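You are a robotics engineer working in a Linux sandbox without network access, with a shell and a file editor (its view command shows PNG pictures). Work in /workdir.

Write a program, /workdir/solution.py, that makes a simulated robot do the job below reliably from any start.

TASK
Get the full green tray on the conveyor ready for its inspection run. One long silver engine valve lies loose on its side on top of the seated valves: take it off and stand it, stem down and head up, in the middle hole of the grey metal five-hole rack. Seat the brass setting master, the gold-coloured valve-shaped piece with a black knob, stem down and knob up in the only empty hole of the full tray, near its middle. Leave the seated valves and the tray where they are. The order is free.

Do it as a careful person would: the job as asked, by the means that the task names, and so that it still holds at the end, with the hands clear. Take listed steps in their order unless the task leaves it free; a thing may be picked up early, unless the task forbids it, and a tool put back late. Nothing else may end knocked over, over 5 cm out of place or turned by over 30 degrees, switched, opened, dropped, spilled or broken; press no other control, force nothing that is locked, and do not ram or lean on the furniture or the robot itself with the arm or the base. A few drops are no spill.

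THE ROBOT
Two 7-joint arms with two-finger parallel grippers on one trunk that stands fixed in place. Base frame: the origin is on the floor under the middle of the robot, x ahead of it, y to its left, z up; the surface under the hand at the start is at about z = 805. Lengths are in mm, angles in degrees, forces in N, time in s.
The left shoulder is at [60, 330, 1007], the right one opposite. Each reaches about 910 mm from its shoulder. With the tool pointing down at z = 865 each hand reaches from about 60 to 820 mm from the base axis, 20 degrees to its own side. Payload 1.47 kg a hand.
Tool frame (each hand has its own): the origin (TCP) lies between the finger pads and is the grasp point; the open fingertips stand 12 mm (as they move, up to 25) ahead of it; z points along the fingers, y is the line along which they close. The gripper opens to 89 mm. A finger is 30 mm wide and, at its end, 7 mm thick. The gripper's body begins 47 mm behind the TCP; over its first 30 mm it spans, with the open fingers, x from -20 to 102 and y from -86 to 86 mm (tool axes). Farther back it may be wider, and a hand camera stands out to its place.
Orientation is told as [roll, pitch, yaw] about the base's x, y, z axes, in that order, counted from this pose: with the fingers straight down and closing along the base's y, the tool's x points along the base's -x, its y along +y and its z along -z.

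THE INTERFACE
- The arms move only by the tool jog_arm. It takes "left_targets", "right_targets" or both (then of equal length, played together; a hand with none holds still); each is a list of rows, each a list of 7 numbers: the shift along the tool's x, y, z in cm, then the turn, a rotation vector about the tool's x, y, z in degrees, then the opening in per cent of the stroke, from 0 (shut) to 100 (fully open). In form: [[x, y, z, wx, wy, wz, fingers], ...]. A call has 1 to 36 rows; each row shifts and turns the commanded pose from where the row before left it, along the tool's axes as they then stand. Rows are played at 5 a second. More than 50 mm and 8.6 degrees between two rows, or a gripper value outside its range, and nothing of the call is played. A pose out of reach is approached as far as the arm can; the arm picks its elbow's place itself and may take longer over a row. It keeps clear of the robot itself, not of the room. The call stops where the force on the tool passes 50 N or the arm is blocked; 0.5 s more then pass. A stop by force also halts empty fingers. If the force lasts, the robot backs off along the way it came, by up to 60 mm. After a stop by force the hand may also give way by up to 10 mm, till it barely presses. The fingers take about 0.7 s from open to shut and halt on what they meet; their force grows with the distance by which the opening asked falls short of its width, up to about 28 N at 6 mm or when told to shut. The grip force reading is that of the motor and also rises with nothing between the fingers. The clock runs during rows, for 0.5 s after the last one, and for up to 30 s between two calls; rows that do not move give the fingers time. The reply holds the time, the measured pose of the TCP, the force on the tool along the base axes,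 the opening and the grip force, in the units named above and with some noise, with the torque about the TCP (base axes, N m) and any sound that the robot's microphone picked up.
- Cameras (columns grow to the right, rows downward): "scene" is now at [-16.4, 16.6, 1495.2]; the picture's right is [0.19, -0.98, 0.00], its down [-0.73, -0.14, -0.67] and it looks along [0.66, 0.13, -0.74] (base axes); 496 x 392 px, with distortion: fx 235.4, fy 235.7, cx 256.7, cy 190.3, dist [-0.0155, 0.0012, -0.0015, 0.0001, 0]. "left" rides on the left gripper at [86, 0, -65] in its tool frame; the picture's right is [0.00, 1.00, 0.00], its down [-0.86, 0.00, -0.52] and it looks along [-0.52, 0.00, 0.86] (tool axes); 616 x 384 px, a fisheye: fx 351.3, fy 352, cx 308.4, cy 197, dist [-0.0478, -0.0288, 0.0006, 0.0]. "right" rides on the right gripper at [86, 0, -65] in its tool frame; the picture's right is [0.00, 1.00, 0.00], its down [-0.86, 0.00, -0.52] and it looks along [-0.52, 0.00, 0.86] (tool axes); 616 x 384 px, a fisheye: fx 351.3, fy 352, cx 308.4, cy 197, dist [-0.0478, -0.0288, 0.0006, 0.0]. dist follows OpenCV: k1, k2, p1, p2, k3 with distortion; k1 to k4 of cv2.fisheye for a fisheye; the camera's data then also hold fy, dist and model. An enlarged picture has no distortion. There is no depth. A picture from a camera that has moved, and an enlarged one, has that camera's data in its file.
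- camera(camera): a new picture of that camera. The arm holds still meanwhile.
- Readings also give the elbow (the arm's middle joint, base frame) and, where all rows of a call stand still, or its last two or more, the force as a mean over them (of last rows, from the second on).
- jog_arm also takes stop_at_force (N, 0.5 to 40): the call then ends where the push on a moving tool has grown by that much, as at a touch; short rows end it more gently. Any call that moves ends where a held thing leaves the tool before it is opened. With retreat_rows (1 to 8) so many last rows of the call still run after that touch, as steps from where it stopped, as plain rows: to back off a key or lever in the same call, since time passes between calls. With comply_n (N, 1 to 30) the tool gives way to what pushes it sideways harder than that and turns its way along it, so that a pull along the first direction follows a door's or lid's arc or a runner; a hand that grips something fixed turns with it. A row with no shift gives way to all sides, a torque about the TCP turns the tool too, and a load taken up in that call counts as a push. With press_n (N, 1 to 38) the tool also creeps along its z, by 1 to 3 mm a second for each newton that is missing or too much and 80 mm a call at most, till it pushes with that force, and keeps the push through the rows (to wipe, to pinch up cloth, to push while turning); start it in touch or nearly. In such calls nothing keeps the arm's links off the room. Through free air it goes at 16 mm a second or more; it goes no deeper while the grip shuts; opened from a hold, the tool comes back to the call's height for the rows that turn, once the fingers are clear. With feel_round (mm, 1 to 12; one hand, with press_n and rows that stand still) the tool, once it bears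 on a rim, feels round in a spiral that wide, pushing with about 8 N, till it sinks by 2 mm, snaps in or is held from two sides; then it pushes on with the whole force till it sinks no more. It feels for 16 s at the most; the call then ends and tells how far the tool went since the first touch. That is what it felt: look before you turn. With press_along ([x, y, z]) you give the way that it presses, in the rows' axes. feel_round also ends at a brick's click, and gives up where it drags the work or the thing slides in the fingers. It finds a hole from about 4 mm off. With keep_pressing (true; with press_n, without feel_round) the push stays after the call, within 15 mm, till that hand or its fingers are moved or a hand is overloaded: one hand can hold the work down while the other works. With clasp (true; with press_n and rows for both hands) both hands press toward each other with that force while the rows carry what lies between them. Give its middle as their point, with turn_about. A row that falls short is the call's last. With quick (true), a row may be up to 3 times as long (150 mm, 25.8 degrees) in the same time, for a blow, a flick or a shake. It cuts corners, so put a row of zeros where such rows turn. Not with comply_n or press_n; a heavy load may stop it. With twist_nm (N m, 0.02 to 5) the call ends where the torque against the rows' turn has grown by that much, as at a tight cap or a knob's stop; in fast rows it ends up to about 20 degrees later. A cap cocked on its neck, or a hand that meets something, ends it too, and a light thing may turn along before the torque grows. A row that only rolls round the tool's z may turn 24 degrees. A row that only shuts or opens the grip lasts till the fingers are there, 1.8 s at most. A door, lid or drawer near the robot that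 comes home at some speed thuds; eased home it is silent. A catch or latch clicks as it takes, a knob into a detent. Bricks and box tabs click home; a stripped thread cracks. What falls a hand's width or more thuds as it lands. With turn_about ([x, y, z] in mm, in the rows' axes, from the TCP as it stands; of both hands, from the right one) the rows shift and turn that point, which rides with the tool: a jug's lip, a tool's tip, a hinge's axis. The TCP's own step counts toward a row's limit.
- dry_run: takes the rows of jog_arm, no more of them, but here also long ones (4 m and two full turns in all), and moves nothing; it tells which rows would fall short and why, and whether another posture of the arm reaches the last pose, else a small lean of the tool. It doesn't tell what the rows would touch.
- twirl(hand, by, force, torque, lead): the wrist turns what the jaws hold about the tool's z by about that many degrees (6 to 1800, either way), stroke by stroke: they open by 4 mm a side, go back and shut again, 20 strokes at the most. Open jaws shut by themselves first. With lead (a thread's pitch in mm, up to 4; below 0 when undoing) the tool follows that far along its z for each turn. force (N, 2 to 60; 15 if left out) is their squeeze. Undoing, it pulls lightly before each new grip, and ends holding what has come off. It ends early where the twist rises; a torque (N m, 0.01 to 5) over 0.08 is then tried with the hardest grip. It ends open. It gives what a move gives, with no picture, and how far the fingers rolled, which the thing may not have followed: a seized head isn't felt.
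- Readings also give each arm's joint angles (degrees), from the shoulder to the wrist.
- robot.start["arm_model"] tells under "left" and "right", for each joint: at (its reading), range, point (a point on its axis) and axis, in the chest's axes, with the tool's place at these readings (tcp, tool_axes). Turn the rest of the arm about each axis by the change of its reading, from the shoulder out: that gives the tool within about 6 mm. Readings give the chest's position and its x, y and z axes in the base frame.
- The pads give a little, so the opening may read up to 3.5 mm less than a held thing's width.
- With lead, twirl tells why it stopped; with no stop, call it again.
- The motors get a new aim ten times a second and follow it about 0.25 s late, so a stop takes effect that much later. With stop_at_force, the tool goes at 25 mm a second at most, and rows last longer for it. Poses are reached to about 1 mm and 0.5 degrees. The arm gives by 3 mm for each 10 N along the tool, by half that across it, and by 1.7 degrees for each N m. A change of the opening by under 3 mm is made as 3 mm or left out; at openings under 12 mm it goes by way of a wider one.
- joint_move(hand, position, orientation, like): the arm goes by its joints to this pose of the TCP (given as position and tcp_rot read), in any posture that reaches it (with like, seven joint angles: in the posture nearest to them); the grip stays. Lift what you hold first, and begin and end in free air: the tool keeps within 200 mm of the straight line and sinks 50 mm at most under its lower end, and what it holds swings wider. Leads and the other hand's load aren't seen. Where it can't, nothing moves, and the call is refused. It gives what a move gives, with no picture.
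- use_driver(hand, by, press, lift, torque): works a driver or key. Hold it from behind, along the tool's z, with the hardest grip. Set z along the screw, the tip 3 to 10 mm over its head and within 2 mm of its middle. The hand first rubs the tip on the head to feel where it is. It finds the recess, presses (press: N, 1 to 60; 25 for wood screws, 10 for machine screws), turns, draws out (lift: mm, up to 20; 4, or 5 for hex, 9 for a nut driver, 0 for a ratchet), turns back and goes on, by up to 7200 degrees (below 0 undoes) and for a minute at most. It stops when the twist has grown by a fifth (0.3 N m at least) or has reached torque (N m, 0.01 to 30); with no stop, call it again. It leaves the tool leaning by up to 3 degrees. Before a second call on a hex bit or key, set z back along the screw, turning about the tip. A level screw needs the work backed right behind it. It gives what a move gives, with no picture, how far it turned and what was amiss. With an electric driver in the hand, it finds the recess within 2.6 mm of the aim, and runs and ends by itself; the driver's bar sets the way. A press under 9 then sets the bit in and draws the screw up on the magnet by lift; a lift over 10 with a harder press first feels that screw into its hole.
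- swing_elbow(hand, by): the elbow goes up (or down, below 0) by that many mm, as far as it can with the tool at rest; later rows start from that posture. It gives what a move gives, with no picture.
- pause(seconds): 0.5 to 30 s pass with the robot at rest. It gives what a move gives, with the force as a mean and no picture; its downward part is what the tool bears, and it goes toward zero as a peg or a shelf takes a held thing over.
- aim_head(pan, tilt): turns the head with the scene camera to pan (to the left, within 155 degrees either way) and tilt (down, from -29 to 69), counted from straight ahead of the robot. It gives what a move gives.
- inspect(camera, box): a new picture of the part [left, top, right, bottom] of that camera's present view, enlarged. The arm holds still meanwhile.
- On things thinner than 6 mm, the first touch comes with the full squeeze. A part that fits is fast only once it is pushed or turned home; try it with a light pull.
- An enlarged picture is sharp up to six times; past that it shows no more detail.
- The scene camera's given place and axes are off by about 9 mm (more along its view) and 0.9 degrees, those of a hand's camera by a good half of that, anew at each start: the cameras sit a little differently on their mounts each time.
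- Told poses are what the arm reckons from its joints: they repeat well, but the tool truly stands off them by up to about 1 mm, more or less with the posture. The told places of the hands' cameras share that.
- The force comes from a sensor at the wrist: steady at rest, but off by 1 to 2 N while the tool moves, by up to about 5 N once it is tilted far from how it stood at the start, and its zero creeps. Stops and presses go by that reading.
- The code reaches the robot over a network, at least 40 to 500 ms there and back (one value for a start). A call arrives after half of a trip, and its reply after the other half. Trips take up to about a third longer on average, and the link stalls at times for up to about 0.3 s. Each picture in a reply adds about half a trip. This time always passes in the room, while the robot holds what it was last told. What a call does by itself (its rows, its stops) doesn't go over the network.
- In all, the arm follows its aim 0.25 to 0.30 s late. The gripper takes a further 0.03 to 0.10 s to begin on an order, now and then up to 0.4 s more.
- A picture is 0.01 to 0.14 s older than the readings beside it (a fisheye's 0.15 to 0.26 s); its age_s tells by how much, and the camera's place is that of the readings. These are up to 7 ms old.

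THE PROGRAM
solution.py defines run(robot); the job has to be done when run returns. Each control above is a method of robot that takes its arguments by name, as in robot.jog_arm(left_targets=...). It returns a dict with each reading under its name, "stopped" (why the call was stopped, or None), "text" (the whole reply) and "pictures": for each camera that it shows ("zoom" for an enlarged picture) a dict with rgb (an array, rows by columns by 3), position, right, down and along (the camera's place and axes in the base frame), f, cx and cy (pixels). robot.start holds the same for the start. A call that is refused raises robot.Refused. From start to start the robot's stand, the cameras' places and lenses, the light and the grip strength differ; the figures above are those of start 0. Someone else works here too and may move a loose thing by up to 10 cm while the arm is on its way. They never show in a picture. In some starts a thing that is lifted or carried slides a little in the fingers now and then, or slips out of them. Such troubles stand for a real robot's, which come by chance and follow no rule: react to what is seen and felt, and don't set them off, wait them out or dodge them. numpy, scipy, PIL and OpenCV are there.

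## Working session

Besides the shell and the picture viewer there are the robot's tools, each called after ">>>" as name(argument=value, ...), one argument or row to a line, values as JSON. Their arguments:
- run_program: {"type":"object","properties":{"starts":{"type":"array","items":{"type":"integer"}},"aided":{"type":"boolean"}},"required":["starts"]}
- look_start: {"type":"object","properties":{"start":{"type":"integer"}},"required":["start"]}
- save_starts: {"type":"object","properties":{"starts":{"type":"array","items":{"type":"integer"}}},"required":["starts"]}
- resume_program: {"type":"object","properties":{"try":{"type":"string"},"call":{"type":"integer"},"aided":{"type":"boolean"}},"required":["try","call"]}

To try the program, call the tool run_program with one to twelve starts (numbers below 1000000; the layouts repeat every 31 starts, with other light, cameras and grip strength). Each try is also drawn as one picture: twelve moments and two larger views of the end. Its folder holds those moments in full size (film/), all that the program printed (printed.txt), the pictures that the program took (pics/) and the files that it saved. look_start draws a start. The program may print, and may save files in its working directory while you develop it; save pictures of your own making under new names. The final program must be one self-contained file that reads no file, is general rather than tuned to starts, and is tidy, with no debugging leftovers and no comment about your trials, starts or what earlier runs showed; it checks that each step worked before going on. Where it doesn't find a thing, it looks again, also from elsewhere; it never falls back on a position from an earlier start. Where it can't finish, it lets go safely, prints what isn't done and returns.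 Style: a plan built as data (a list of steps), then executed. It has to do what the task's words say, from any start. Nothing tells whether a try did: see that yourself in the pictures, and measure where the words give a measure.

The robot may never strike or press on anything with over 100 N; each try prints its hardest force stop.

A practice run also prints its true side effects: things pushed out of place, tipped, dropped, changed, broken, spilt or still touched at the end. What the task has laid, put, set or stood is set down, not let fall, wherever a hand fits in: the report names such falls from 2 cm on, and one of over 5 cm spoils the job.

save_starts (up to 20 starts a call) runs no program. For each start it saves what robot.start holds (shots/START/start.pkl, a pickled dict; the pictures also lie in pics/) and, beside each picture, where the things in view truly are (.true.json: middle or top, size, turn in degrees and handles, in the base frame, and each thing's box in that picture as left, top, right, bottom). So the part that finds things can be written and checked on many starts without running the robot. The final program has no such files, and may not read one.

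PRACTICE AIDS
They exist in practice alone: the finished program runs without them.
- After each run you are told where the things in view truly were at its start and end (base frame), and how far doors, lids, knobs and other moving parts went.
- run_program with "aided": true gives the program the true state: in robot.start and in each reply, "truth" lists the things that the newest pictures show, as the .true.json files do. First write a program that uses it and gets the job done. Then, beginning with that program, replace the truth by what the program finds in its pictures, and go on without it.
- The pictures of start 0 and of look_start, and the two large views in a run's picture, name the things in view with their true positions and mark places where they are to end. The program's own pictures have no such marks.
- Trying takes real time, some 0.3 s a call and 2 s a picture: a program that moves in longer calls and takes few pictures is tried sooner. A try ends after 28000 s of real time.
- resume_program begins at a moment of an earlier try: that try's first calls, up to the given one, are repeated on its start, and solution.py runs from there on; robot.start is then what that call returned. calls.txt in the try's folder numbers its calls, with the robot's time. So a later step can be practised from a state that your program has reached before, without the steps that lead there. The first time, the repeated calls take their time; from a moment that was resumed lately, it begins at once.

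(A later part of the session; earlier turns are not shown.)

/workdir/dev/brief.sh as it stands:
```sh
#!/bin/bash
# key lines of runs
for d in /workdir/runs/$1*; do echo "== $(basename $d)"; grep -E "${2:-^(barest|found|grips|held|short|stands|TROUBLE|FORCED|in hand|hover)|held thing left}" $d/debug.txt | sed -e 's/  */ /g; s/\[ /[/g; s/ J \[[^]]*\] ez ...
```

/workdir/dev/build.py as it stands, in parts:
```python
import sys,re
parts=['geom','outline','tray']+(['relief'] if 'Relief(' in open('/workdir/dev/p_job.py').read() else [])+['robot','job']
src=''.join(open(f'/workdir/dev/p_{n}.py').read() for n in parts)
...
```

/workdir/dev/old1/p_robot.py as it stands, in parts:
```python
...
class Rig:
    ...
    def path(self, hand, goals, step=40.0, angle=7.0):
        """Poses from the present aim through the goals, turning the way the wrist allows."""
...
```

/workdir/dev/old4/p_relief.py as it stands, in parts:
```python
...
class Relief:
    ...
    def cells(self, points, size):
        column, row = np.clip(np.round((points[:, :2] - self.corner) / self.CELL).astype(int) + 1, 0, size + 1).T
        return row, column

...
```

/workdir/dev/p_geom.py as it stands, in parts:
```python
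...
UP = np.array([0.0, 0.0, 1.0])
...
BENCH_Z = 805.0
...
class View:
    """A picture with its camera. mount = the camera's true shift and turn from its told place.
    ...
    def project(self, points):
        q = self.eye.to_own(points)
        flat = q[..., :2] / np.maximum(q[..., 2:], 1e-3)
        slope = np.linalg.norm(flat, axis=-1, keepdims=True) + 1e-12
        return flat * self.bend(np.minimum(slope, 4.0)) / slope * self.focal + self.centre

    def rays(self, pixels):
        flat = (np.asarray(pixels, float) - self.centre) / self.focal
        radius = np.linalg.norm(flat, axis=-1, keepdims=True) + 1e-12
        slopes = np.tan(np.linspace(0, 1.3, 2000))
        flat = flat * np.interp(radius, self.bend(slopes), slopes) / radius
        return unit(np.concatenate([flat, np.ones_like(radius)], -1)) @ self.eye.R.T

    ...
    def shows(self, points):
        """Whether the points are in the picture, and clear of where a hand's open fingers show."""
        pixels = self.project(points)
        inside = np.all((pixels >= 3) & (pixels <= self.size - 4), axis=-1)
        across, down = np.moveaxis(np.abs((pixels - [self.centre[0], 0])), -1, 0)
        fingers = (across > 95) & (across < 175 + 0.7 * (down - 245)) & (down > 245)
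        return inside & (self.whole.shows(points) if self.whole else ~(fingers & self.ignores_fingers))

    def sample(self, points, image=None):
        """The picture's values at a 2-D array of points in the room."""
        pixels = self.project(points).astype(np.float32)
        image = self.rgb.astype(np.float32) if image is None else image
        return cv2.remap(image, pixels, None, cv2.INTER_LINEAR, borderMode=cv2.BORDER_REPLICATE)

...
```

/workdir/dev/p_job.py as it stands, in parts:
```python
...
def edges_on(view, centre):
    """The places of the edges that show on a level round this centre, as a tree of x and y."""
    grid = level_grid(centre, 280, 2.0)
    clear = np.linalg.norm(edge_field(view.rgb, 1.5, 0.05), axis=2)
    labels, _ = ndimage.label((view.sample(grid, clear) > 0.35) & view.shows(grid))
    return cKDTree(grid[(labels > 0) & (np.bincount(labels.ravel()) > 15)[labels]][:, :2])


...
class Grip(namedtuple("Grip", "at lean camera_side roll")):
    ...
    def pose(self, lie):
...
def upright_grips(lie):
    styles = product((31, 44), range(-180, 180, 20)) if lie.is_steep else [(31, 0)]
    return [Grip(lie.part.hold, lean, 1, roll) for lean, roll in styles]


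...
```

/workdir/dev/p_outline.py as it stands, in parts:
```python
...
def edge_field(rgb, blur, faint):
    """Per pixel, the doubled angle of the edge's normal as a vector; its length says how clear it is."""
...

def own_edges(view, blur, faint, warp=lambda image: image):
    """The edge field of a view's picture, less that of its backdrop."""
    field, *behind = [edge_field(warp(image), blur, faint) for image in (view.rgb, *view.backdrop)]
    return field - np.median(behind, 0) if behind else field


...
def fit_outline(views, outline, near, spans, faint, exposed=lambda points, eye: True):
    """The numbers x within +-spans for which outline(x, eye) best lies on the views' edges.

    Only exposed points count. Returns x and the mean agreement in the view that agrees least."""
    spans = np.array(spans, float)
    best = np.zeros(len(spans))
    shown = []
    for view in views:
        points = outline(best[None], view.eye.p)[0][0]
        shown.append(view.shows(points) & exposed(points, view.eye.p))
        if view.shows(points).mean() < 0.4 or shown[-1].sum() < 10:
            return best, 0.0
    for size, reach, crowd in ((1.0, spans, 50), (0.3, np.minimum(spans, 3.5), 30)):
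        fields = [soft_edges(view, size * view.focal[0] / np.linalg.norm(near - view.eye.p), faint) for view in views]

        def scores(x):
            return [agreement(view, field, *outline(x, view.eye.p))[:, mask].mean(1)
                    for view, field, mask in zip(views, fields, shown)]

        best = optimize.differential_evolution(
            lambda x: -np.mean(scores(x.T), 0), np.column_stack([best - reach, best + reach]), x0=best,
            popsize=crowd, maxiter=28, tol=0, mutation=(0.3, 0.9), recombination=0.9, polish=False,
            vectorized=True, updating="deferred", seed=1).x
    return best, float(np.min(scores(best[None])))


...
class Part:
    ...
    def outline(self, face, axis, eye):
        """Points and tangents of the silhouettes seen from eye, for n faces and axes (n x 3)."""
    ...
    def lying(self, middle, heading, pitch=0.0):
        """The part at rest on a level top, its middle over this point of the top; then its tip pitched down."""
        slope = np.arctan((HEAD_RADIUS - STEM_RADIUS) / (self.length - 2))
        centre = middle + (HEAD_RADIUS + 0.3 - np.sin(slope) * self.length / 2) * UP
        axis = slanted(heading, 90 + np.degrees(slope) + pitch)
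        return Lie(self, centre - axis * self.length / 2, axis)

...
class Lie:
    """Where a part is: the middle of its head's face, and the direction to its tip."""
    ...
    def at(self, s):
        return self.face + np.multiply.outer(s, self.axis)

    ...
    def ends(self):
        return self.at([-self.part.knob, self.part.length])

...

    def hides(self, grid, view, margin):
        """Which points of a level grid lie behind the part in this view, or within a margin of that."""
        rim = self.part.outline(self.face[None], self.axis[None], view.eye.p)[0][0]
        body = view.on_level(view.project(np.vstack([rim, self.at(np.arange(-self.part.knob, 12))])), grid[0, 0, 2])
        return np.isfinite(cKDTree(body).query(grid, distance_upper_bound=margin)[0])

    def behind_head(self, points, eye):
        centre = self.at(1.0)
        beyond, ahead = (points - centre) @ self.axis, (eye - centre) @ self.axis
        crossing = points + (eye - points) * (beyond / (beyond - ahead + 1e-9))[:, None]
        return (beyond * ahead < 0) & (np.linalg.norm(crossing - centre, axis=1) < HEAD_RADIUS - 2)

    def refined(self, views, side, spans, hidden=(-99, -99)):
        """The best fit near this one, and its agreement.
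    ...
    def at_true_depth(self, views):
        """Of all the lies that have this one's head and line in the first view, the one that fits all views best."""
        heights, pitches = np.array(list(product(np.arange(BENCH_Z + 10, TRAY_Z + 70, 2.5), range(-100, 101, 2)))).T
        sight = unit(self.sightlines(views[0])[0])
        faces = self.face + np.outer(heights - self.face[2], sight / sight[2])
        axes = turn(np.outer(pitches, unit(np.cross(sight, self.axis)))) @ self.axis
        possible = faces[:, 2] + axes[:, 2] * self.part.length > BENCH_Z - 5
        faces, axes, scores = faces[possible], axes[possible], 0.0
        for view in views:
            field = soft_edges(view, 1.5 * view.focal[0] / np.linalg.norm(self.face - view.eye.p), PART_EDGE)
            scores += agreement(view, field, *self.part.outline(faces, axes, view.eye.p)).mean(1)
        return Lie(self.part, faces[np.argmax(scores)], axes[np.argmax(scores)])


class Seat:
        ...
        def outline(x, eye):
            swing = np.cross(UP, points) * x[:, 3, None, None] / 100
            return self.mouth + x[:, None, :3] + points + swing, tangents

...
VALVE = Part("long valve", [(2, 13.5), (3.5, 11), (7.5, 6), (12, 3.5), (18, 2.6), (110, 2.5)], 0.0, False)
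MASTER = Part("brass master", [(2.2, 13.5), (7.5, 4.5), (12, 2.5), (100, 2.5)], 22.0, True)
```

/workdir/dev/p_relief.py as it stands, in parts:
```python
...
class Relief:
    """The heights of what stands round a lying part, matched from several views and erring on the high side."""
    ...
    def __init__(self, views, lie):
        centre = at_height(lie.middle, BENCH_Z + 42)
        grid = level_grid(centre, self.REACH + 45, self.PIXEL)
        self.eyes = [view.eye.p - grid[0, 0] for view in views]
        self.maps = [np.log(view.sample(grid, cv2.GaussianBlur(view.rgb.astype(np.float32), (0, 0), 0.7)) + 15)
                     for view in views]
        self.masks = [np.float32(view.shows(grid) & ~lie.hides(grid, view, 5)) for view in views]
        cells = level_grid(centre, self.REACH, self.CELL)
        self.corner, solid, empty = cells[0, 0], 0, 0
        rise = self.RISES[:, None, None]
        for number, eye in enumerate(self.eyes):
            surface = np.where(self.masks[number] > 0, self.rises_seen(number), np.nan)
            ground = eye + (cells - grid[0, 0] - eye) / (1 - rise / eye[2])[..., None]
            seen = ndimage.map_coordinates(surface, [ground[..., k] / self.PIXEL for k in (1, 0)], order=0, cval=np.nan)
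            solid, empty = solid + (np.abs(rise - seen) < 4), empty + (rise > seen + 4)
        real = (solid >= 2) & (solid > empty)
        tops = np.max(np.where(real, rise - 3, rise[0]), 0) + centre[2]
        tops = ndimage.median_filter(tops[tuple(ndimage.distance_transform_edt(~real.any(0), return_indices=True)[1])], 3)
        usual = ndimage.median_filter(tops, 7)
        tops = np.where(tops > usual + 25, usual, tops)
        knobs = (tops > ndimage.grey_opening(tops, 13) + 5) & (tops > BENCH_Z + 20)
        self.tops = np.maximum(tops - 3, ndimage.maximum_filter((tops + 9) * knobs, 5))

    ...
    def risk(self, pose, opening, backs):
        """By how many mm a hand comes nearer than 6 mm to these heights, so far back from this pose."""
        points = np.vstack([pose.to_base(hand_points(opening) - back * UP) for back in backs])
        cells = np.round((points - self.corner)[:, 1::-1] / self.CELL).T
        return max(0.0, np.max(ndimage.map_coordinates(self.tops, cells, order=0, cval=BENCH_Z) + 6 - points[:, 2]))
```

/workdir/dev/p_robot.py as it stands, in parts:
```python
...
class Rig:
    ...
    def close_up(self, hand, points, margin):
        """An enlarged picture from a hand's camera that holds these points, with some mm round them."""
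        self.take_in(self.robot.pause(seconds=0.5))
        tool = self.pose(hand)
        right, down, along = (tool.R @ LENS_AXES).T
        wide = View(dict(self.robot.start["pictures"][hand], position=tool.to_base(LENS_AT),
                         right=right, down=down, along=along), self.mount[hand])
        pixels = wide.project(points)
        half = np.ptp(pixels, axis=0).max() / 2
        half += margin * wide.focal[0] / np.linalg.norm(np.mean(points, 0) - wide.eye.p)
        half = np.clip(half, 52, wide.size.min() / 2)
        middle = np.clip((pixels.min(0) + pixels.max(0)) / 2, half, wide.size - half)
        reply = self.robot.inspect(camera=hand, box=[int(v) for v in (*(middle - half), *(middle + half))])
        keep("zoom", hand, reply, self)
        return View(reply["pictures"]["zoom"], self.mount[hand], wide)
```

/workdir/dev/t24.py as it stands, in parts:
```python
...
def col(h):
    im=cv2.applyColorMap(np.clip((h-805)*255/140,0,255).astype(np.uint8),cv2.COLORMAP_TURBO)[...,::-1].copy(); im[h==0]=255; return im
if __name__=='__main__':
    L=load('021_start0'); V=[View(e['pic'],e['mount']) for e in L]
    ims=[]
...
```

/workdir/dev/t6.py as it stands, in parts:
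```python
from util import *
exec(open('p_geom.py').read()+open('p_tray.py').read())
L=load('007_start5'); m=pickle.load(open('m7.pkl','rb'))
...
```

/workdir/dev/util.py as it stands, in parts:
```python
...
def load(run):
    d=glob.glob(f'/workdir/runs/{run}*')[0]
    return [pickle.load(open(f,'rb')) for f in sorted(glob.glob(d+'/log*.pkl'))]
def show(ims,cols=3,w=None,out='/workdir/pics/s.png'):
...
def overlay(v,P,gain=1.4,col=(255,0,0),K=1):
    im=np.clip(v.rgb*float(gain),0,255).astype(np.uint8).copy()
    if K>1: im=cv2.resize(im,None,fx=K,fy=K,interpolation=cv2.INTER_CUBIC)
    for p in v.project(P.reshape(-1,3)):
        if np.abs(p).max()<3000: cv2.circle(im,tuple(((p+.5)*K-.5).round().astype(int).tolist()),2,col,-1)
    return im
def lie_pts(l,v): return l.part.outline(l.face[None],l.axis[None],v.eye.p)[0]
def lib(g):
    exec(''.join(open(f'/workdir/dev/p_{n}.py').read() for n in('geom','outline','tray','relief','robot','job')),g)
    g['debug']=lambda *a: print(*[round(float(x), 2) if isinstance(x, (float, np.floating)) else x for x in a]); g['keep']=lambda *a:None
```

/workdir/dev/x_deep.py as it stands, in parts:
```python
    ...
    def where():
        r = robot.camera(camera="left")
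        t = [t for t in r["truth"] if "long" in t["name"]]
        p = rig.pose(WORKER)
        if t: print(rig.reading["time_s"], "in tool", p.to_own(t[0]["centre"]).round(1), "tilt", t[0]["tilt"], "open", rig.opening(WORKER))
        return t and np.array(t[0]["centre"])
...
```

```bash
cd /workdir/dev; W=200 ./brief.sh 023 "^(found|grips|held|TROUBLE|FORCED|hover)|held thing left|pic.*relief_round" | awk '/^pic/{ if(p) next; p=1; print; next} {p=0; print}'
```

```text
== 023_start0
found long valve [825.34 47.05 943.07] [715.85 47.57 932.48] 0.56
grips 0 []
grips 6 [(4, 0, (38, -24, 1, 0)), (4.5, 0, (38, -34, 1, 0)), (4.6, 0, (58, -24, 1, 0)), (5.1, 0, (38, -44, 1, 0))]
hover (38, -24, 1, 0) [824.44 47.52 942.59] [714.95 47.23 932.03] 0.8
held [35.57 -0.16 39.95] [-0.91 0. -0.4 ]
FORCED DROP long valve [637.33 380.46 975.37] [-1. 0. -0.04]
TROUBLE stand the loose valve in the rack's middle hole the long valve slipped out of the fingers
found long valve [697.03 376.56 939.32] [587.8 380.26 951.85] 0.63
pic 34 left left relief_round [('l', 644, 377, 946, -82, 97), ('b', 360, 220, 814, 0, 83)]
grips 0 []
grips 143 [(3.1, 0, (75, -9, 1, 0)), (3.6, 0, (90, -9, 1, 0)), (3.9, 0, (75, -24, 1, 0)), (4, 0, (75, 6, 1, 0))]
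hover (75, -9, 1, 0) [696.45 376.51 939. ] [587.23 380.26 951.52] 0.78
held [73.69 -0.53 26.85] [-0.99 -0. -0.16]
found long valve [369.05 -14.8 819.46] [369.3 94.57 807.79] 0.59
grips 1 [(3.2, 0, (38, 31, 1, 0))]
hover (38, 31, 1, 0) [371.5 -14.83 819.46] [371.4 94.55 807.79] 0.35
held [31.97 0.15 2.9 ] [-0.86 0. 0.51]
found brass master [360.04 183.11 819.35] [359.86 282.44 807.88] 0.81
pic 54 left left relief_round [('l', 318, -275, 868, 144, 3), ('b', 360, 220, 814, 0, 83)]
grips 0 []
grips 88 [(7, 1.8, (38, 21, 1, 12)), (7.6, 1.4, (38, 21, -1, 12)), (7.8, 3.5, (38, 31, 1, 0)), (7.9, 2, (38, 31, 1, 12))]
hover (38, 21, 1, 12) [359.22 183.83 818.87] [358.97 283.17 807.4 ] 0.67
held [35.31 -0.18 10.7 ] [-0.93 0. 0.36]
found brass master [359.58 -9.9 819.48] [366.95 89.16 807.9 ] 0.78
grips 1 [(3.2, 0, (-11, 31, 1, 0))]
hover (-11, 31, 1, 0) [359.16 -9.06 818.99] [366.59 90.02 807.7 ] 0.56
held [-17.26 0.64 26.71] [-0.86 0. 0.51]
FORCED DROP brass master [637.33 380.46 1012.04] [-0.54 0. -0.84]
TROUBLE seat the brass master in the tray's empty hole the brass master slipped out of the fingers
found brass master [704.2 408.76 818.38] [615. 452.49 806.95] -0.07
found brass master [669.46 401.05 943.48] [577.18 439.56 943.48] 0.65
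pic 71 left left relief_round [('l', 318, -275, 868, 144, 3), ('b', 635, 414, 944, -113, 90)]
grips 0 []
grips 231 [(4.5, 0, (58, -9, 1, 0)), (4.5, 0, (58, 6, 1, 0)), (5.1, 0, (75, 6, 1, 0)), (5.1, 0, (75, -9, 1, 0))]
hover (58, -9, 1, 0) [668.77 401.36 943.08] [576.51 439.95 943.46] 0.84
held [57.19 -0.25 26.37] [-0.99 0.01 -0.15]
found brass master [362.94 -8.51 819.64] [368.39 90.67 808.1 ] 0.8
grips 1 [(3.3, 0, (-11, 31, 1, 0))]
hover (-11, 31, 1, 0) [362.24 -8.49 819.24] [367.75 90.72 807.98] 0.56
held [-17.46 0.38 26.81] [-0.86 0. 0.51]
== 023_start5
found long valve [773.43 -6.26 943.71] [664.08 -6.33 931.71] 0.59
grips 0 []
grips 8 [(4, 0, (38, -24, 1, 0)), (4.5, 0, (38, -34, 1, 0)), (4.6, 0, (58, -24, 1, 0)), (4.7, 0, (38, -19, -1, 0))]
hover (38, -24, 1, 0) [773.7 -5.39 944.11] [664.44 -5.32 931.38] 0.75
held [35.57 -0.12 40.76] [-0.91 0. -0.41]
FORCED DROP long valve [587.39 338.31 975.09] [-1. 0. -0.03]
TROUBLE stand the loose valve in the rack's middle hole the long valve slipped out of the fingers
found long valve [652.24 298.25 944.72] [554.73 349.15 943.53] 0.58
grips 0 []
grips 296 [(2.2, 0, (38, 6, 1, 0)), (2.2, 0, (38, -9, 1, 0)), (2.8, 0, (58, 6, 1, 0)), (2.9, 0, (58, -9, 1, 0))]
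hover (38, 6, 1, 0) [652.33 298.64 944.32] [554.56 349.03 943.21] 0.75
held [37.53 0.61 19.52] [-1. 0. 0.1]
found long valve [318.12 -66.57 819.63] [317.86 42.87 808.53] 0.58
grips 1 [(3.3, 0, (38, 31, 1, 0))]
hover (38, 31, 1, 0) [318.22 -68.56 819.6 ] [317.69 40.88 808.47] 0.4
held [32.65 -0.42 1.97] [-0.86 0. 0.52]
found brass master [309.61 131.21 819.86] [309.72 230.5 808.02] 0.82
pic 47 left left relief_round [('l', 266, -329, 868, -81, 5), ('b', 310, 170, 814, 0, 83)]
grips 0 []
grips 125 [(4, 0.5, (38, 21, 1, 0)), (4.6, 0.5, (90, 6, 1, 0)), (4.8, 0.5, (38, 31, 1, 0)), (4.8, 0.5, (38, 6, 1, -12))]
hover (38, 21, 1, 0) [309.07 131.19 819.6 ] [308.96 230.47 807.62] 0.63
held [35.43 0.49 7.22] [-0.93 -0. 0.36]
found brass master [306.01 -58.73 819.61] [315.8 40.09 807.81] 0.82
grips 1 [(3.3, 0, (-11, 31, 1, 0))]
hover (-11, 31, 1, 0) [305.98 -58.35 819.17] [315.63 40.5 807.46] 0.58
held [-18.64 -0.16 27.29] [-0.86 -0. 0.51]
FORCED DROP brass master [543.13 338.31 1003.18] [-0.63 0. -0.78]
TROUBLE seat the brass master in the tray's empty hole the brass master slipped out of the fingers
found brass master [455.7 331.07 819.98] [544.04 285.62 808.53] 0.75
pic 60 left left relief_round [('l', 266, -329, 868, -81, 5), ('b', 490, 314, 814, -119, 83)]
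grips 0 []
grips 50 [(5.9, 2.2, (-11, -9, 1, 12)), (6.9, 5.8, (-11, 6, 1, 0)), (7.1, 4.8, (-11, -9, 1, 0)), (7.2, 0.5, (38, 36, -1, 12))]
hover (-11, -9, 1, 12) [455.09 332.02 819.97] [543.4 286.58 808.25] 0.71
held [-18.24 0.32 15.01] [-0.99 -0. -0.15]
found brass master [327.66 -59.6 819.61] [320.71 39.47 807.88] 0.82
grips 1 [(3.4, 0, (-11, 31, 1, 0))]
hover (-11, 31, 1, 0) [327.79 -59.07 819.15] [320.7 39.99 807.47] 0.55
held [-17.66 0.03 27.35] [-0.86 -0. 0.51]
TROUBLE seat the brass master in the tray's empty hole the left arm did not get there: it fell short
== 023_start7
found long valve [824.34 -5.08 943.39] [714.89 -4.6 932.42] 0.51
grips 0 []
grips 6 [(4.6, 0, (38, -34, 1, 0)), (4.7, 0, (58, -24, 1, 0)), (5.2, 0, (38, -44, 1, 0)), (5.2, 0, (58, -34, 1, 0))]
hover (38, -34, 1, 0) [824.22 -5.12 943.02] [714.77 -4.77 932.01] 0.7
held [30.83 -0.16 49.07] [-0.83 -0. -0.56]
FORCED DROP long valve [593.11 333.75 982.98] [-0.97 0. 0.24]
TROUBLE stand the loose valve in the rack's middle hole the long valve slipped out of the fingers
found long valve [800.38 42.36 941.94] [690.97 40.46 930.73] 0.53
grips 0 []
grips 4 [(3.9, 0, (38, -24, 1, 0)), (4.5, 0, (38, -34, 1, 0)), (4.7, 0, (38, -19, -1, 0)), (5, 0, (38, -44, 1, 0))]
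hover (38, -24, 1, 0) [800.12 41.37 941.91] [690.73 41.05 930.31] 0.68
held [35.13 -0.43 41.96] [-0.91 0. -0.41]
found long valve [373.03 -65.78 818.9 ] [367.94 43.56 808.07] 0.6
grips 1 [(3.4, 0, (38, 31, 1, 0))]
hover (38, 31, 1, 0) [373.2 -64.55 818.54] [367.86 44.77 807.56] 0.43
held [32.86 -0.68 3.57] [-0.86 0. 0.52]
found brass master [359.42 131.78 819.45] [359.59 231.16 808.31] 0.82
pic 45 left left relief_round [('l', 318, -326, 868, 11, 3), ('b', 360, 170, 814, 0, 83)]
grips 0 []
grips 81 [(4.9, 0.5, (38, 6, 1, -12)), (5.3, 0.5, (38, -9, 1, -12)), (5.9, 0.5, (38, 6, -1, -12)), (6, 3.5, (38, 6, 1, 0))]
hover (38, 6, 1, -12) [359.04 132.41 818.98] [359.07 231.79 807.84] 0.78
held [37.64 -0.12 16.99] [-0.99 -0.01 0.1 ]
found brass master [359.25 -59.86 819.28] [367.15 39.21 808.17] 0.83
grips 1 [(3.4, 0, (-11, 31, 1, 0))]
hover (-11, 31, 1, 0) [359.15 -59.16 818.8 ] [366.92 39.91 807.69] 0.61
held [-17.14 0.38 26.09] [-0.86 -0. 0.52]
play 599.9 carry l [536.9 333.8 989.6] off [-49. -67.1 -30.5] F [0.6, -0.4, 0.8] open 0 row 21  held thing left the tool; the commanded pose is now the measured one 
TROUBLE seat the brass master in the tray's empty hole the brass master slipped out of the fingers
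found brass master [445.41 266.98 819.35] [351.39 299.18 808.25] 0.79
pic 58 left left relief_round [('l', 318, -326, 868, 11, 3), ('b', 410, 280, 814, 72, 83)]
grips 0 []
grips 115 [(3.9, 0.5, (38, -9, 1, 0)), (4.7, 0.5, (38, -24, 1, 0)), (4.9, 0.5, (38, -9, -1, 0)), (5.2, 0.5, (38, -34, 1, 0))]
hover (38, -9, 1, 0) [444.98 267.19 818.9 ] [350.83 299.01 807.8 ] 0.79
held [37.43 -0.09 26.11] [-0.99 -0. -0.15]
found brass master [368.81 -60.24 819.57] [368.93 39.12 808.21] 0.82
grips 1 [(3.4, 0, (-11, 31, 1, 0))]
hover (-11, 31, 1, 0) [368.85 -58.64 818.99] [368.95 40.72 807.71] 0.6
held [-17.3 0.64 26.23] [-0.86 0.01 0.51]
play 783.3 carry l [723.3 333.8 1092.5] off [-205.8 -0.4 -113.4] F [0.7, -1, 0.5] open 0 row 25  held thing left the tool; the commanded pose is now the measured one ['heard: thud'] 
TROUBLE seat the brass master in the tray's empty hole the brass master slipped out of the fingers
found brass master [469.55 338.11 819.58] [370.22 340.25 808.28] 0.78
pic 71 left left relief_round [('l', 318, -326, 868, 11, 3), ('b', 432, 339, 814, 76, 83)]
grips 0 []
grips 126 [(5.3, 0.5, (58, -24, 1, 0)), (5.9, 0.5, (58, -34, 1, 0)), (5.9, 1.9, (58, -9, 1, 0)), (6.1, 0.5, (58, -19, -1, 0))]
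hover (58, -24, 1, 0) [468.75 338.17 819.1 ] [369.41 340.04 807.79] 0.83
held [52.38 0.84 50.43] [-0.91 -0.01 -0.41]
found brass master [373.93 -60.99 819.72] [369.61 38.29 808.53] 0.82
grips 1 [(3.5, 0, (-11, 31, 1, 0))]
hover (-11, 31, 1, 0) [373.5 -60.56 819.29] [368.93 38.7 808.08] 0.57
held [-18.09 0.97 26.73] [-0.86 0. 0.51]
play 953.5 close_on l [375.9 -94.5 864.9] off [-0.2 -0.1 0.2] F [0.3, -1, 1.1] open 0 row 3  held thing left the tool; the commanded pose is now the measured one 
TROUBLE seat the brass master in the tray's empty hole the brass master slipped out of the fingers
found brass master [369.18 -63.82 819.15] [369.62 35.55 807.95] 0.81
grips 1 [(3.4, 0, (-11, 31, 1, 0))]
hover (-11, 31, 1, 0) [368.99 -61.96 818.74] [369.16 37.42 807.62] 0.57
held [-17.09 0.21 26.87] [-0.86 -0. 0.51]
```

```bash
cd /workdir/dev; grep -h "^hover" /workdir/runs/019*/debug.txt | grep "25, 1, 0" | cut -c1-120; cat > v2.py <<'E'
from util import *
lib(globals())
from t24 import col
ims=[]
for f in sorted(glob.glob('/workdir/runs/%s*/relief*.pkl'%sys.argv[1])):
    d=pickle.load(open(f,'rb')); im=cv2.resize(col(d['tops']),None,fx=2.5,fy=2.5,interpolation=cv2.INTER_NEAREST)
    l=Lie(MASTER if d['brass'] else VALVE,d['face'],d['axis'])
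    px=lambda p: tuple(int(v) for v in ((p-d['corner'])[:2]/3+.5)*2.5)
    cv2.line(im,px(l.ends[0]),px(l.tip),(255,255,255),1); cv2.circle(im,px(l.face),4,(255,255,255),1)
    cv2.putText(im,f.split('/')[-2][4:]+f[-8:-4],(3,14),0,.5,(255,255,255)); ims.append(im)
show(ims,4)
E
python3 v2.py 023
```

```text
hover (38.0, 25, 1, 0) [382.96 -12.7  818.1 ] [371.    96.07 806.88] 0.41
hover (-11.0, 25, 1, 0) [359.41 182.86 819.37] [359.13 282.21 807.93] 0.5
hover (38.0, 25, 1, 0) [350.34 -63.13 817.91] [364.62  45.36 806.67] 0.43
hover (-11.0, 25, 1, 0) [359.21 133.58 818.29] [359.5  232.95 807.09] 0.59
hover (-11.0, 25, 1, 0) [363.76  12.29 818.15] [383.05 109.78 807.02] 0.59
hover (38.0, 25, 1, 0) [344.02 -63.68 818.87] [325.14  44.08 807.4 ] 0.39
hover (-11.0, 25, 1, 0) [309.76 130.98 819.39] [309.39 230.31 807.78] 0.51
hover (-11.0, 25, 1, 0) [308.38 127.1  819.32] [309.2  226.45 807.97] 0.53
```

View /workdir/pics/s.png

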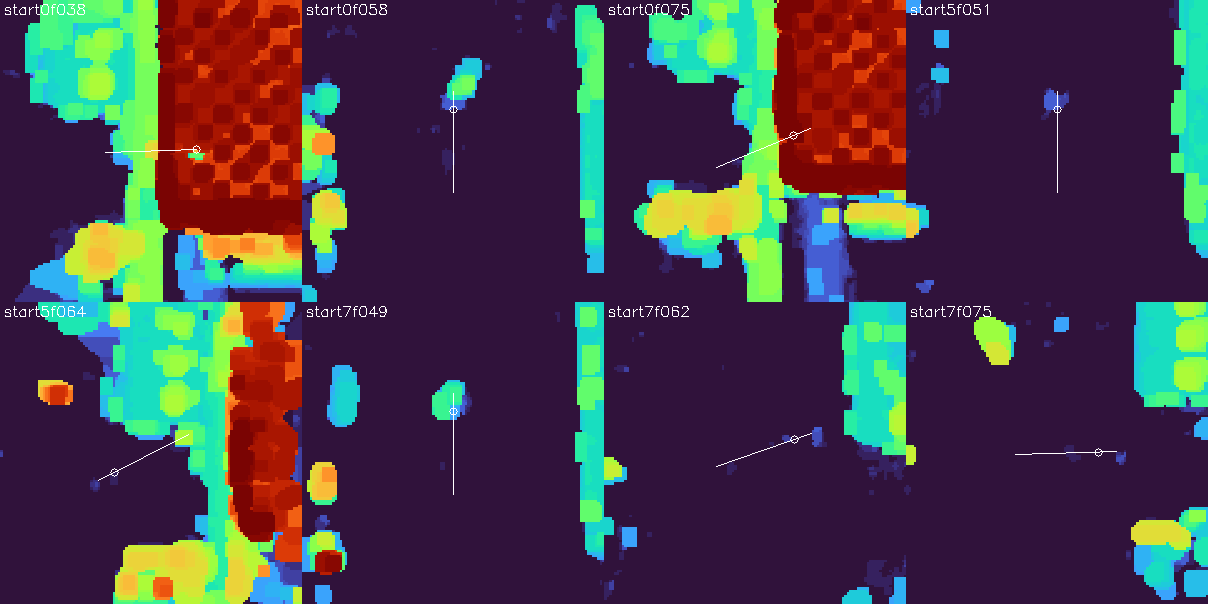

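```bash
cd /workdir/dev; python3 - <<'E'
s=open('p_relief.py').read()
s=s.replace("lie.hides(grid, view, 5)","lie.hides(grid, view, 9)")
s=s.replace('''        knobs = (tops >''','''        summits = np.dstack([cells[..., :2], tops])
        edges = sum(view.sample(summits, edginess(view.rgb)) > 0.35 for view in views) >= len(views) - 1
        labels, _ = ndimage.label(tops > BENCH_Z + 7)
        outlined = np.bincount(labels.ravel(), edges & ~lie.hides(cells, views[0], 25)) > 5
        tops = np.where((labels > 0) & outlined[labels], tops, BENCH_Z)
        knobs = (tops >''')
open('p_relief.py','w').write(s)
s=open('p_outline.py').read()
s=s.replace('''def own_edges(''','''def edginess(rgb):
    return np.linalg.norm(edge_field(rgb, 1.5, 0.05), axis=2)


def own_edges(''')
open('p_outline.py','w').write(s)
s=open('p_job.py').read()
s=s.replace('''    clear = np.linalg.norm(edge_field(view.rgb, 1.5, 0.05), axis=2)
''','').replace("view.sample(grid, clear)","view.sample(grid, edginess(view.rgb))")
open('p_job.py','w').write(s)
E
cat > t27.py <<'E'
from util import *
lib(globals())
from t24 import col
from multiprocessing import Pool
def one(f):
    cv2.setNumThreads(1)
    if isinstance(f,int):
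        L=load('021_start0')[5*f:5*f+5]; l=[Lie(MASTER,[554.38,324.46,865.82],np.array([522.29,398.52,806.79])-[554.38,324.46,865.82]),VALVE.lying(np.array([500.,60,805]),90),VALVE.lying(np.array([370.,-250,805]),90)][f]; name=str(f)
    else:
        d=pickle.load(open(f,'rb')); n=int(f[-7:-4]); name=f.split('/')[-2][4:]+f[-8:-4]
        L=[pickle.load(open(os.path.dirname(f)+'/log%03d.pkl'%k,'rb')) for k in range(n-4,n+1)]; L=[e for e in L if e['by'][0] in('relief_round','<listcomp>')]
        l=Lie(MASTER if d['brass'] else VALVE,d['face'],d['axis'])
    r=Relief([View(e['pic'],e['mount']) for e in L],l)
    im=cv2.resize(col(r.tops),None,fx=2.5,fy=2.5,interpolation=cv2.INTER_NEAREST)
    px=lambda p: tuple(int(v) for v in ((p-r.corner)[:2]/3+.5)*2.5)
    cv2.line(im,px(l.ends[0]),px(l.tip),(255,255,255),1); cv2.circle(im,px(l.face),4,(255,255,255),1)
    g=upright_grips(l)[0]
    cv2.putText(im,name+' %d %.1f'%(len(L),r.risk(g.pose(l),g.opening,(0,12,30,55))),(3,14),0,.5,(255,255,255)); return im
with Pool(2) as p: show(p.map(one,sum([sorted(glob.glob('/workdir/runs/%s*/relief*.pkl'%a)) if len(a)>1 else [int(a)] for a in sys.argv[1:]],[])),4)
E
python3 t27.py 023 0 1 2
```

```text
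multiprocessing.pool.RemoteTraceback: 
"""
Traceback (most recent call last):
  File "/workdir/dev/t27.py", line 13, in one
    r=Relief([View(e['pic'],e['mount']) for e in L],l)
  File "<string>", line 688, in __init__
ValueError: object too deep for desired array
"""

The above exception was the direct cause of the following exception:

Traceback (most recent call last):
  File "/workdir/dev/t27.py", line 19, in <module>
    with Pool(2) as p: show(p.map(one,sum([sorted(glob.glob('/workdir/runs/%s*/relief*.pkl'%a)) if len(a)>1 else [int(a)] for a in sys.argv[1:]],[])),4)
                            ~~~~~^^^^^^^^^^^^^^^^^^^^^^^^^^^^^^^^^^^^^^^^^^^^^^^^^^^^^^^^^^^^^^^^^^^^^^^^^^^^^^^^^^^^^^^^^^^^^^^^^^^^^^^^^^^^^^^^^^^^
ValueError: object too deep for desired array
```

View /workdir/pics/s.png

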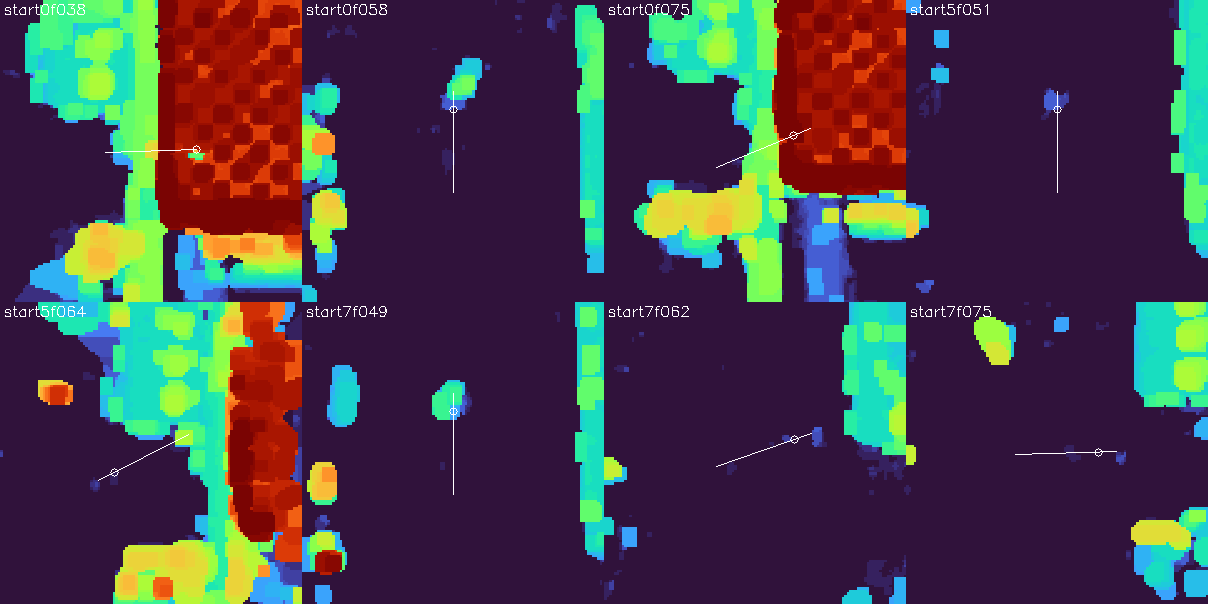

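```bash
cd /workdir/dev; python3 - <<'E'
s=open('p_relief.py').read()
a=s.index("        edges = sum(view"); b=s.index("        tops = np.where((labels")
s=s[:a]+'''        edges = sum((view.sample(summits, edginess(view.rgb)) > 0.35) & view.shows(summits) & ~lie.hides(summits, view, 22)
                    for view in views)
        labels, _ = ndimage.label(tops > BENCH_Z + 7)
        outlined = np.bincount(labels[edges >= 3], minlength=labels.max() + 1) > 5
'''+s[b:]
open('p_relief.py','w').write(s)
s=open('p_outline.py').read()
a=s.index("    def hides("); b=s.index("    def behind_head")
s=s[:a]+'''    def hides(self, points, view, margin):
        """Which points are in line with the part in this view, or within a margin of that."""
        rim = self.part.outline(self.face[None], self.axis[None], view.eye.p)[0][0]
        body = cKDTree(view.project(np.vstack([rim, self.at(np.arange(-self.part.knob, 12))])))
        return np.isfinite(body.query(view.project(points), distance_upper_bound=margin * view.scale(self.middle))[0])

'''+s[b:]
s=s.replace("size * view.focal[0] / np.linalg.norm(near - view.eye.p)","size * view.scale(near)").replace("1.5 * view.focal[0] / np.linalg.norm(self.face - view.eye.p)","1.5 * view.scale(self.face)")
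open('p_outline.py','w').write(s)
s=open('p_geom.py').read()
s=s.replace('''    def rays(self''','''    def scale(self, point):
        """Pixels to a mm at this point."""
        return self.focal[0] / np.linalg.norm(point - self.eye.p)

    def rays(self''')
open('p_geom.py','w').write(s)
s=open('p_robot.py').read()
s=s.replace('''        half = np.ptp(pixels, axis=0).max() / 2
        half += margin * wide.focal[0] / np.linalg.norm(np.mean(points, 0) - wide.eye.p)
''','''        half = np.ptp(pixels, axis=0).max() / 2 + margin * wide.scale(np.mean(points, 0))
''')
open('p_robot.py','w').write(s)
E
rm /workdir/pics/s.png; python3 t27.py 023 0 1 2 2>&1 | tail -5
```

```text
(no output)
```

View /workdir/pics/s.png

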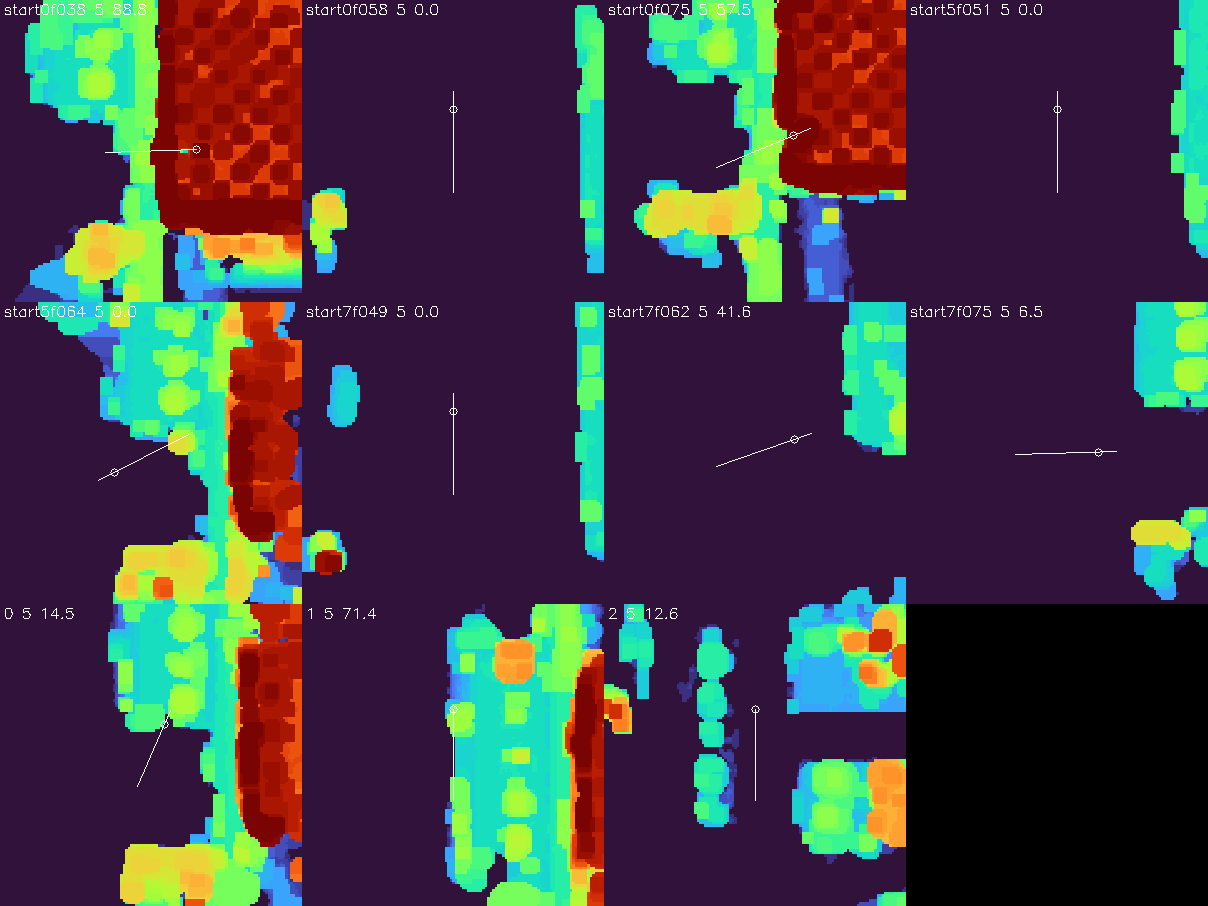

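```bash
cd /workdir/dev; grep -n -B9 -A7 "fell short" /workdir/runs/023_start5/debug.txt | sed -e 's/  */ /g; s/\[ /[/g' | cut -c1-260; grep -h "^dry" /workdir/runs/023*/debug.txt | grep -c "fall short"
```

```text
559-dry right [250. -540. 1150.] 442 every row is in reach
560-play 914.3 park r [250. -540. 1150.] off [-1.6 2.3 0.6] J [102 38 -162 118 11 99 -92] ez 1269 F [0.0, -0.1, 0.0] open 88.7 
561-play 918.2 repose r [250. -540. 1150.] off [-0.3 -0.1 0.2] J [3 -43 -28 116 -20 102 -52] ez 1252 F [0.2, -0.4, 0.1] open 88.7 
562-dry left [634. 186. 1058.] 341 every row is in reach
563-play 920.6 <genexpr> l [634.4 186.5 1058.2] off [0.2 0.1 0.1] J [-119 4 133 124 138 16 -122] ez 1302 F [-1.1, 0.1, 0.5] open 88.7 
564-pic 72 zoom left view_pair [('l', 266, -329, 868, -81, 5), ('b', 769, 89, 891, 18, 0)]
565-dry left [602. 92. 1058.] 341 left hand would fall short: row 3, 4, 5 (row 3: joint 3, 5, 7 at its end (1 is at the shoulder); short by 18.0 mm and 8.0 degrees; another posture of the arm reaches the last pose)
566-dry left [602. 60. 1054.] 394 every row is in reach
567-play 923.9 <genexpr> l [601.9 60.4 1054.4] off [26. 99.1 3.3] J [-121 2 138 118 176 8 -156] ez 1301 F [-1.1, 0.3, 0.3] open 88.7 ['left hand out of reach, approached as far as the arm can: row 4 (row 4: joint 5 at its end (1 is at the shoulder); short by 1
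568:TROUBLE seat the brass master in the tray's empty hole the left arm did not get there: it fell short
569-dry left [634. 186. 1058.] 341 every row is in reach
570-play 925.5 <genexpr> l [634.4 186.5 1058.2] off [-0. 0.8 0.3] J [-117 4 132 124 139 16 -123] ez 1302 F [-1.3, 0.1, 0.2] open 88.7 
571-pic 73 zoom left view_pair [('l', 266, -329, 868, -81, 5), ('b', 769, 89, 891, 18, 0)]
572-dry left [602. 92. 1058.] 341 left hand would fall short: row 3, 4, 5 (row 3: joint 5, 7 at its end (1 is at the shoulder); short by 21.0 mm and 9.0 degrees; another posture of the arm reaches the last pose)
573-dry left [602. 60. 1054.] 394 left hand would fall short: row 3, 4, 5, 6 (row 3: joint 5 at its end (1 is at the shoulder); short by 24.0 mm and 7.0 degrees; another posture of the arm reaches the last pose)
574-dry left [613. 109. 1071.] 361 every row is in reach
575-play 931.5 <genexpr> l [613.5 108.6 1071.2] off [0.3 -0.5 0.6] J [-107 0 136 117 119 -3 -166] ez 1300 F [-1.1, -0.1, 0.2] open 88.7 
12
```

```bash
cd /workdir/dev; cat > t28.py <<'E'
from util import *
lib(globals())
ims=[]
for run,f,t in (('023_start0',[369.05,-14.8,819.46],[369.3,94.57,807.79]),('023_start5',[318.12,-66.57,819.63],[317.86,42.87,808.53]),('023_start7',[373.03,-65.78,818.9],[367.94,43.56,808.07])):
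    L=[e for e in load(run) if e['by'][0]=='pick']; e=L[2]; v=View(e['pic'],e['mount'])
    lie=Lie(VALVE,f,np.subtract(t,f)); s,fit=lie.refined([v],UP,[6,.2,6,.2,6]); s2,fit2=lie.refined([v],UP,[6,2,6,2,6])
    print(v.size,fit,fit2,s2.face,s2.tip,[ (x['centre'],x['yaw']) for x in e['truth'] if x['name'].startswith('long')], s.at(55))
    ims.append(overlay(v,lie_pts(s,v)))
show(ims,3,440)
E
python3 t28.py
```

```text
[616 616] 0.35120223139913903 0.3568963170234795 [371.63 -13.5  818.42] [371.52  95.72 805.34] [([369.0, 38.0, 813.0], 171.0)] [371.45  39.84 813.64]
[616 616] 0.40440453035544077 0.43193431989681796 [320.87 -61.1  818.57] [320.04  47.94 804.04] [([319.0, -11.0, 813.0], -153.0)] [317.95 -13.84 814.03]
[616 616] 0.42700284275934997 0.48143282782960256 [373.19 -60.   814.34] [367.65  49.45 804.87] [([371.0, -11.0, 813.0], 1.0)] [370.53  -9.98 813.1 ]
```

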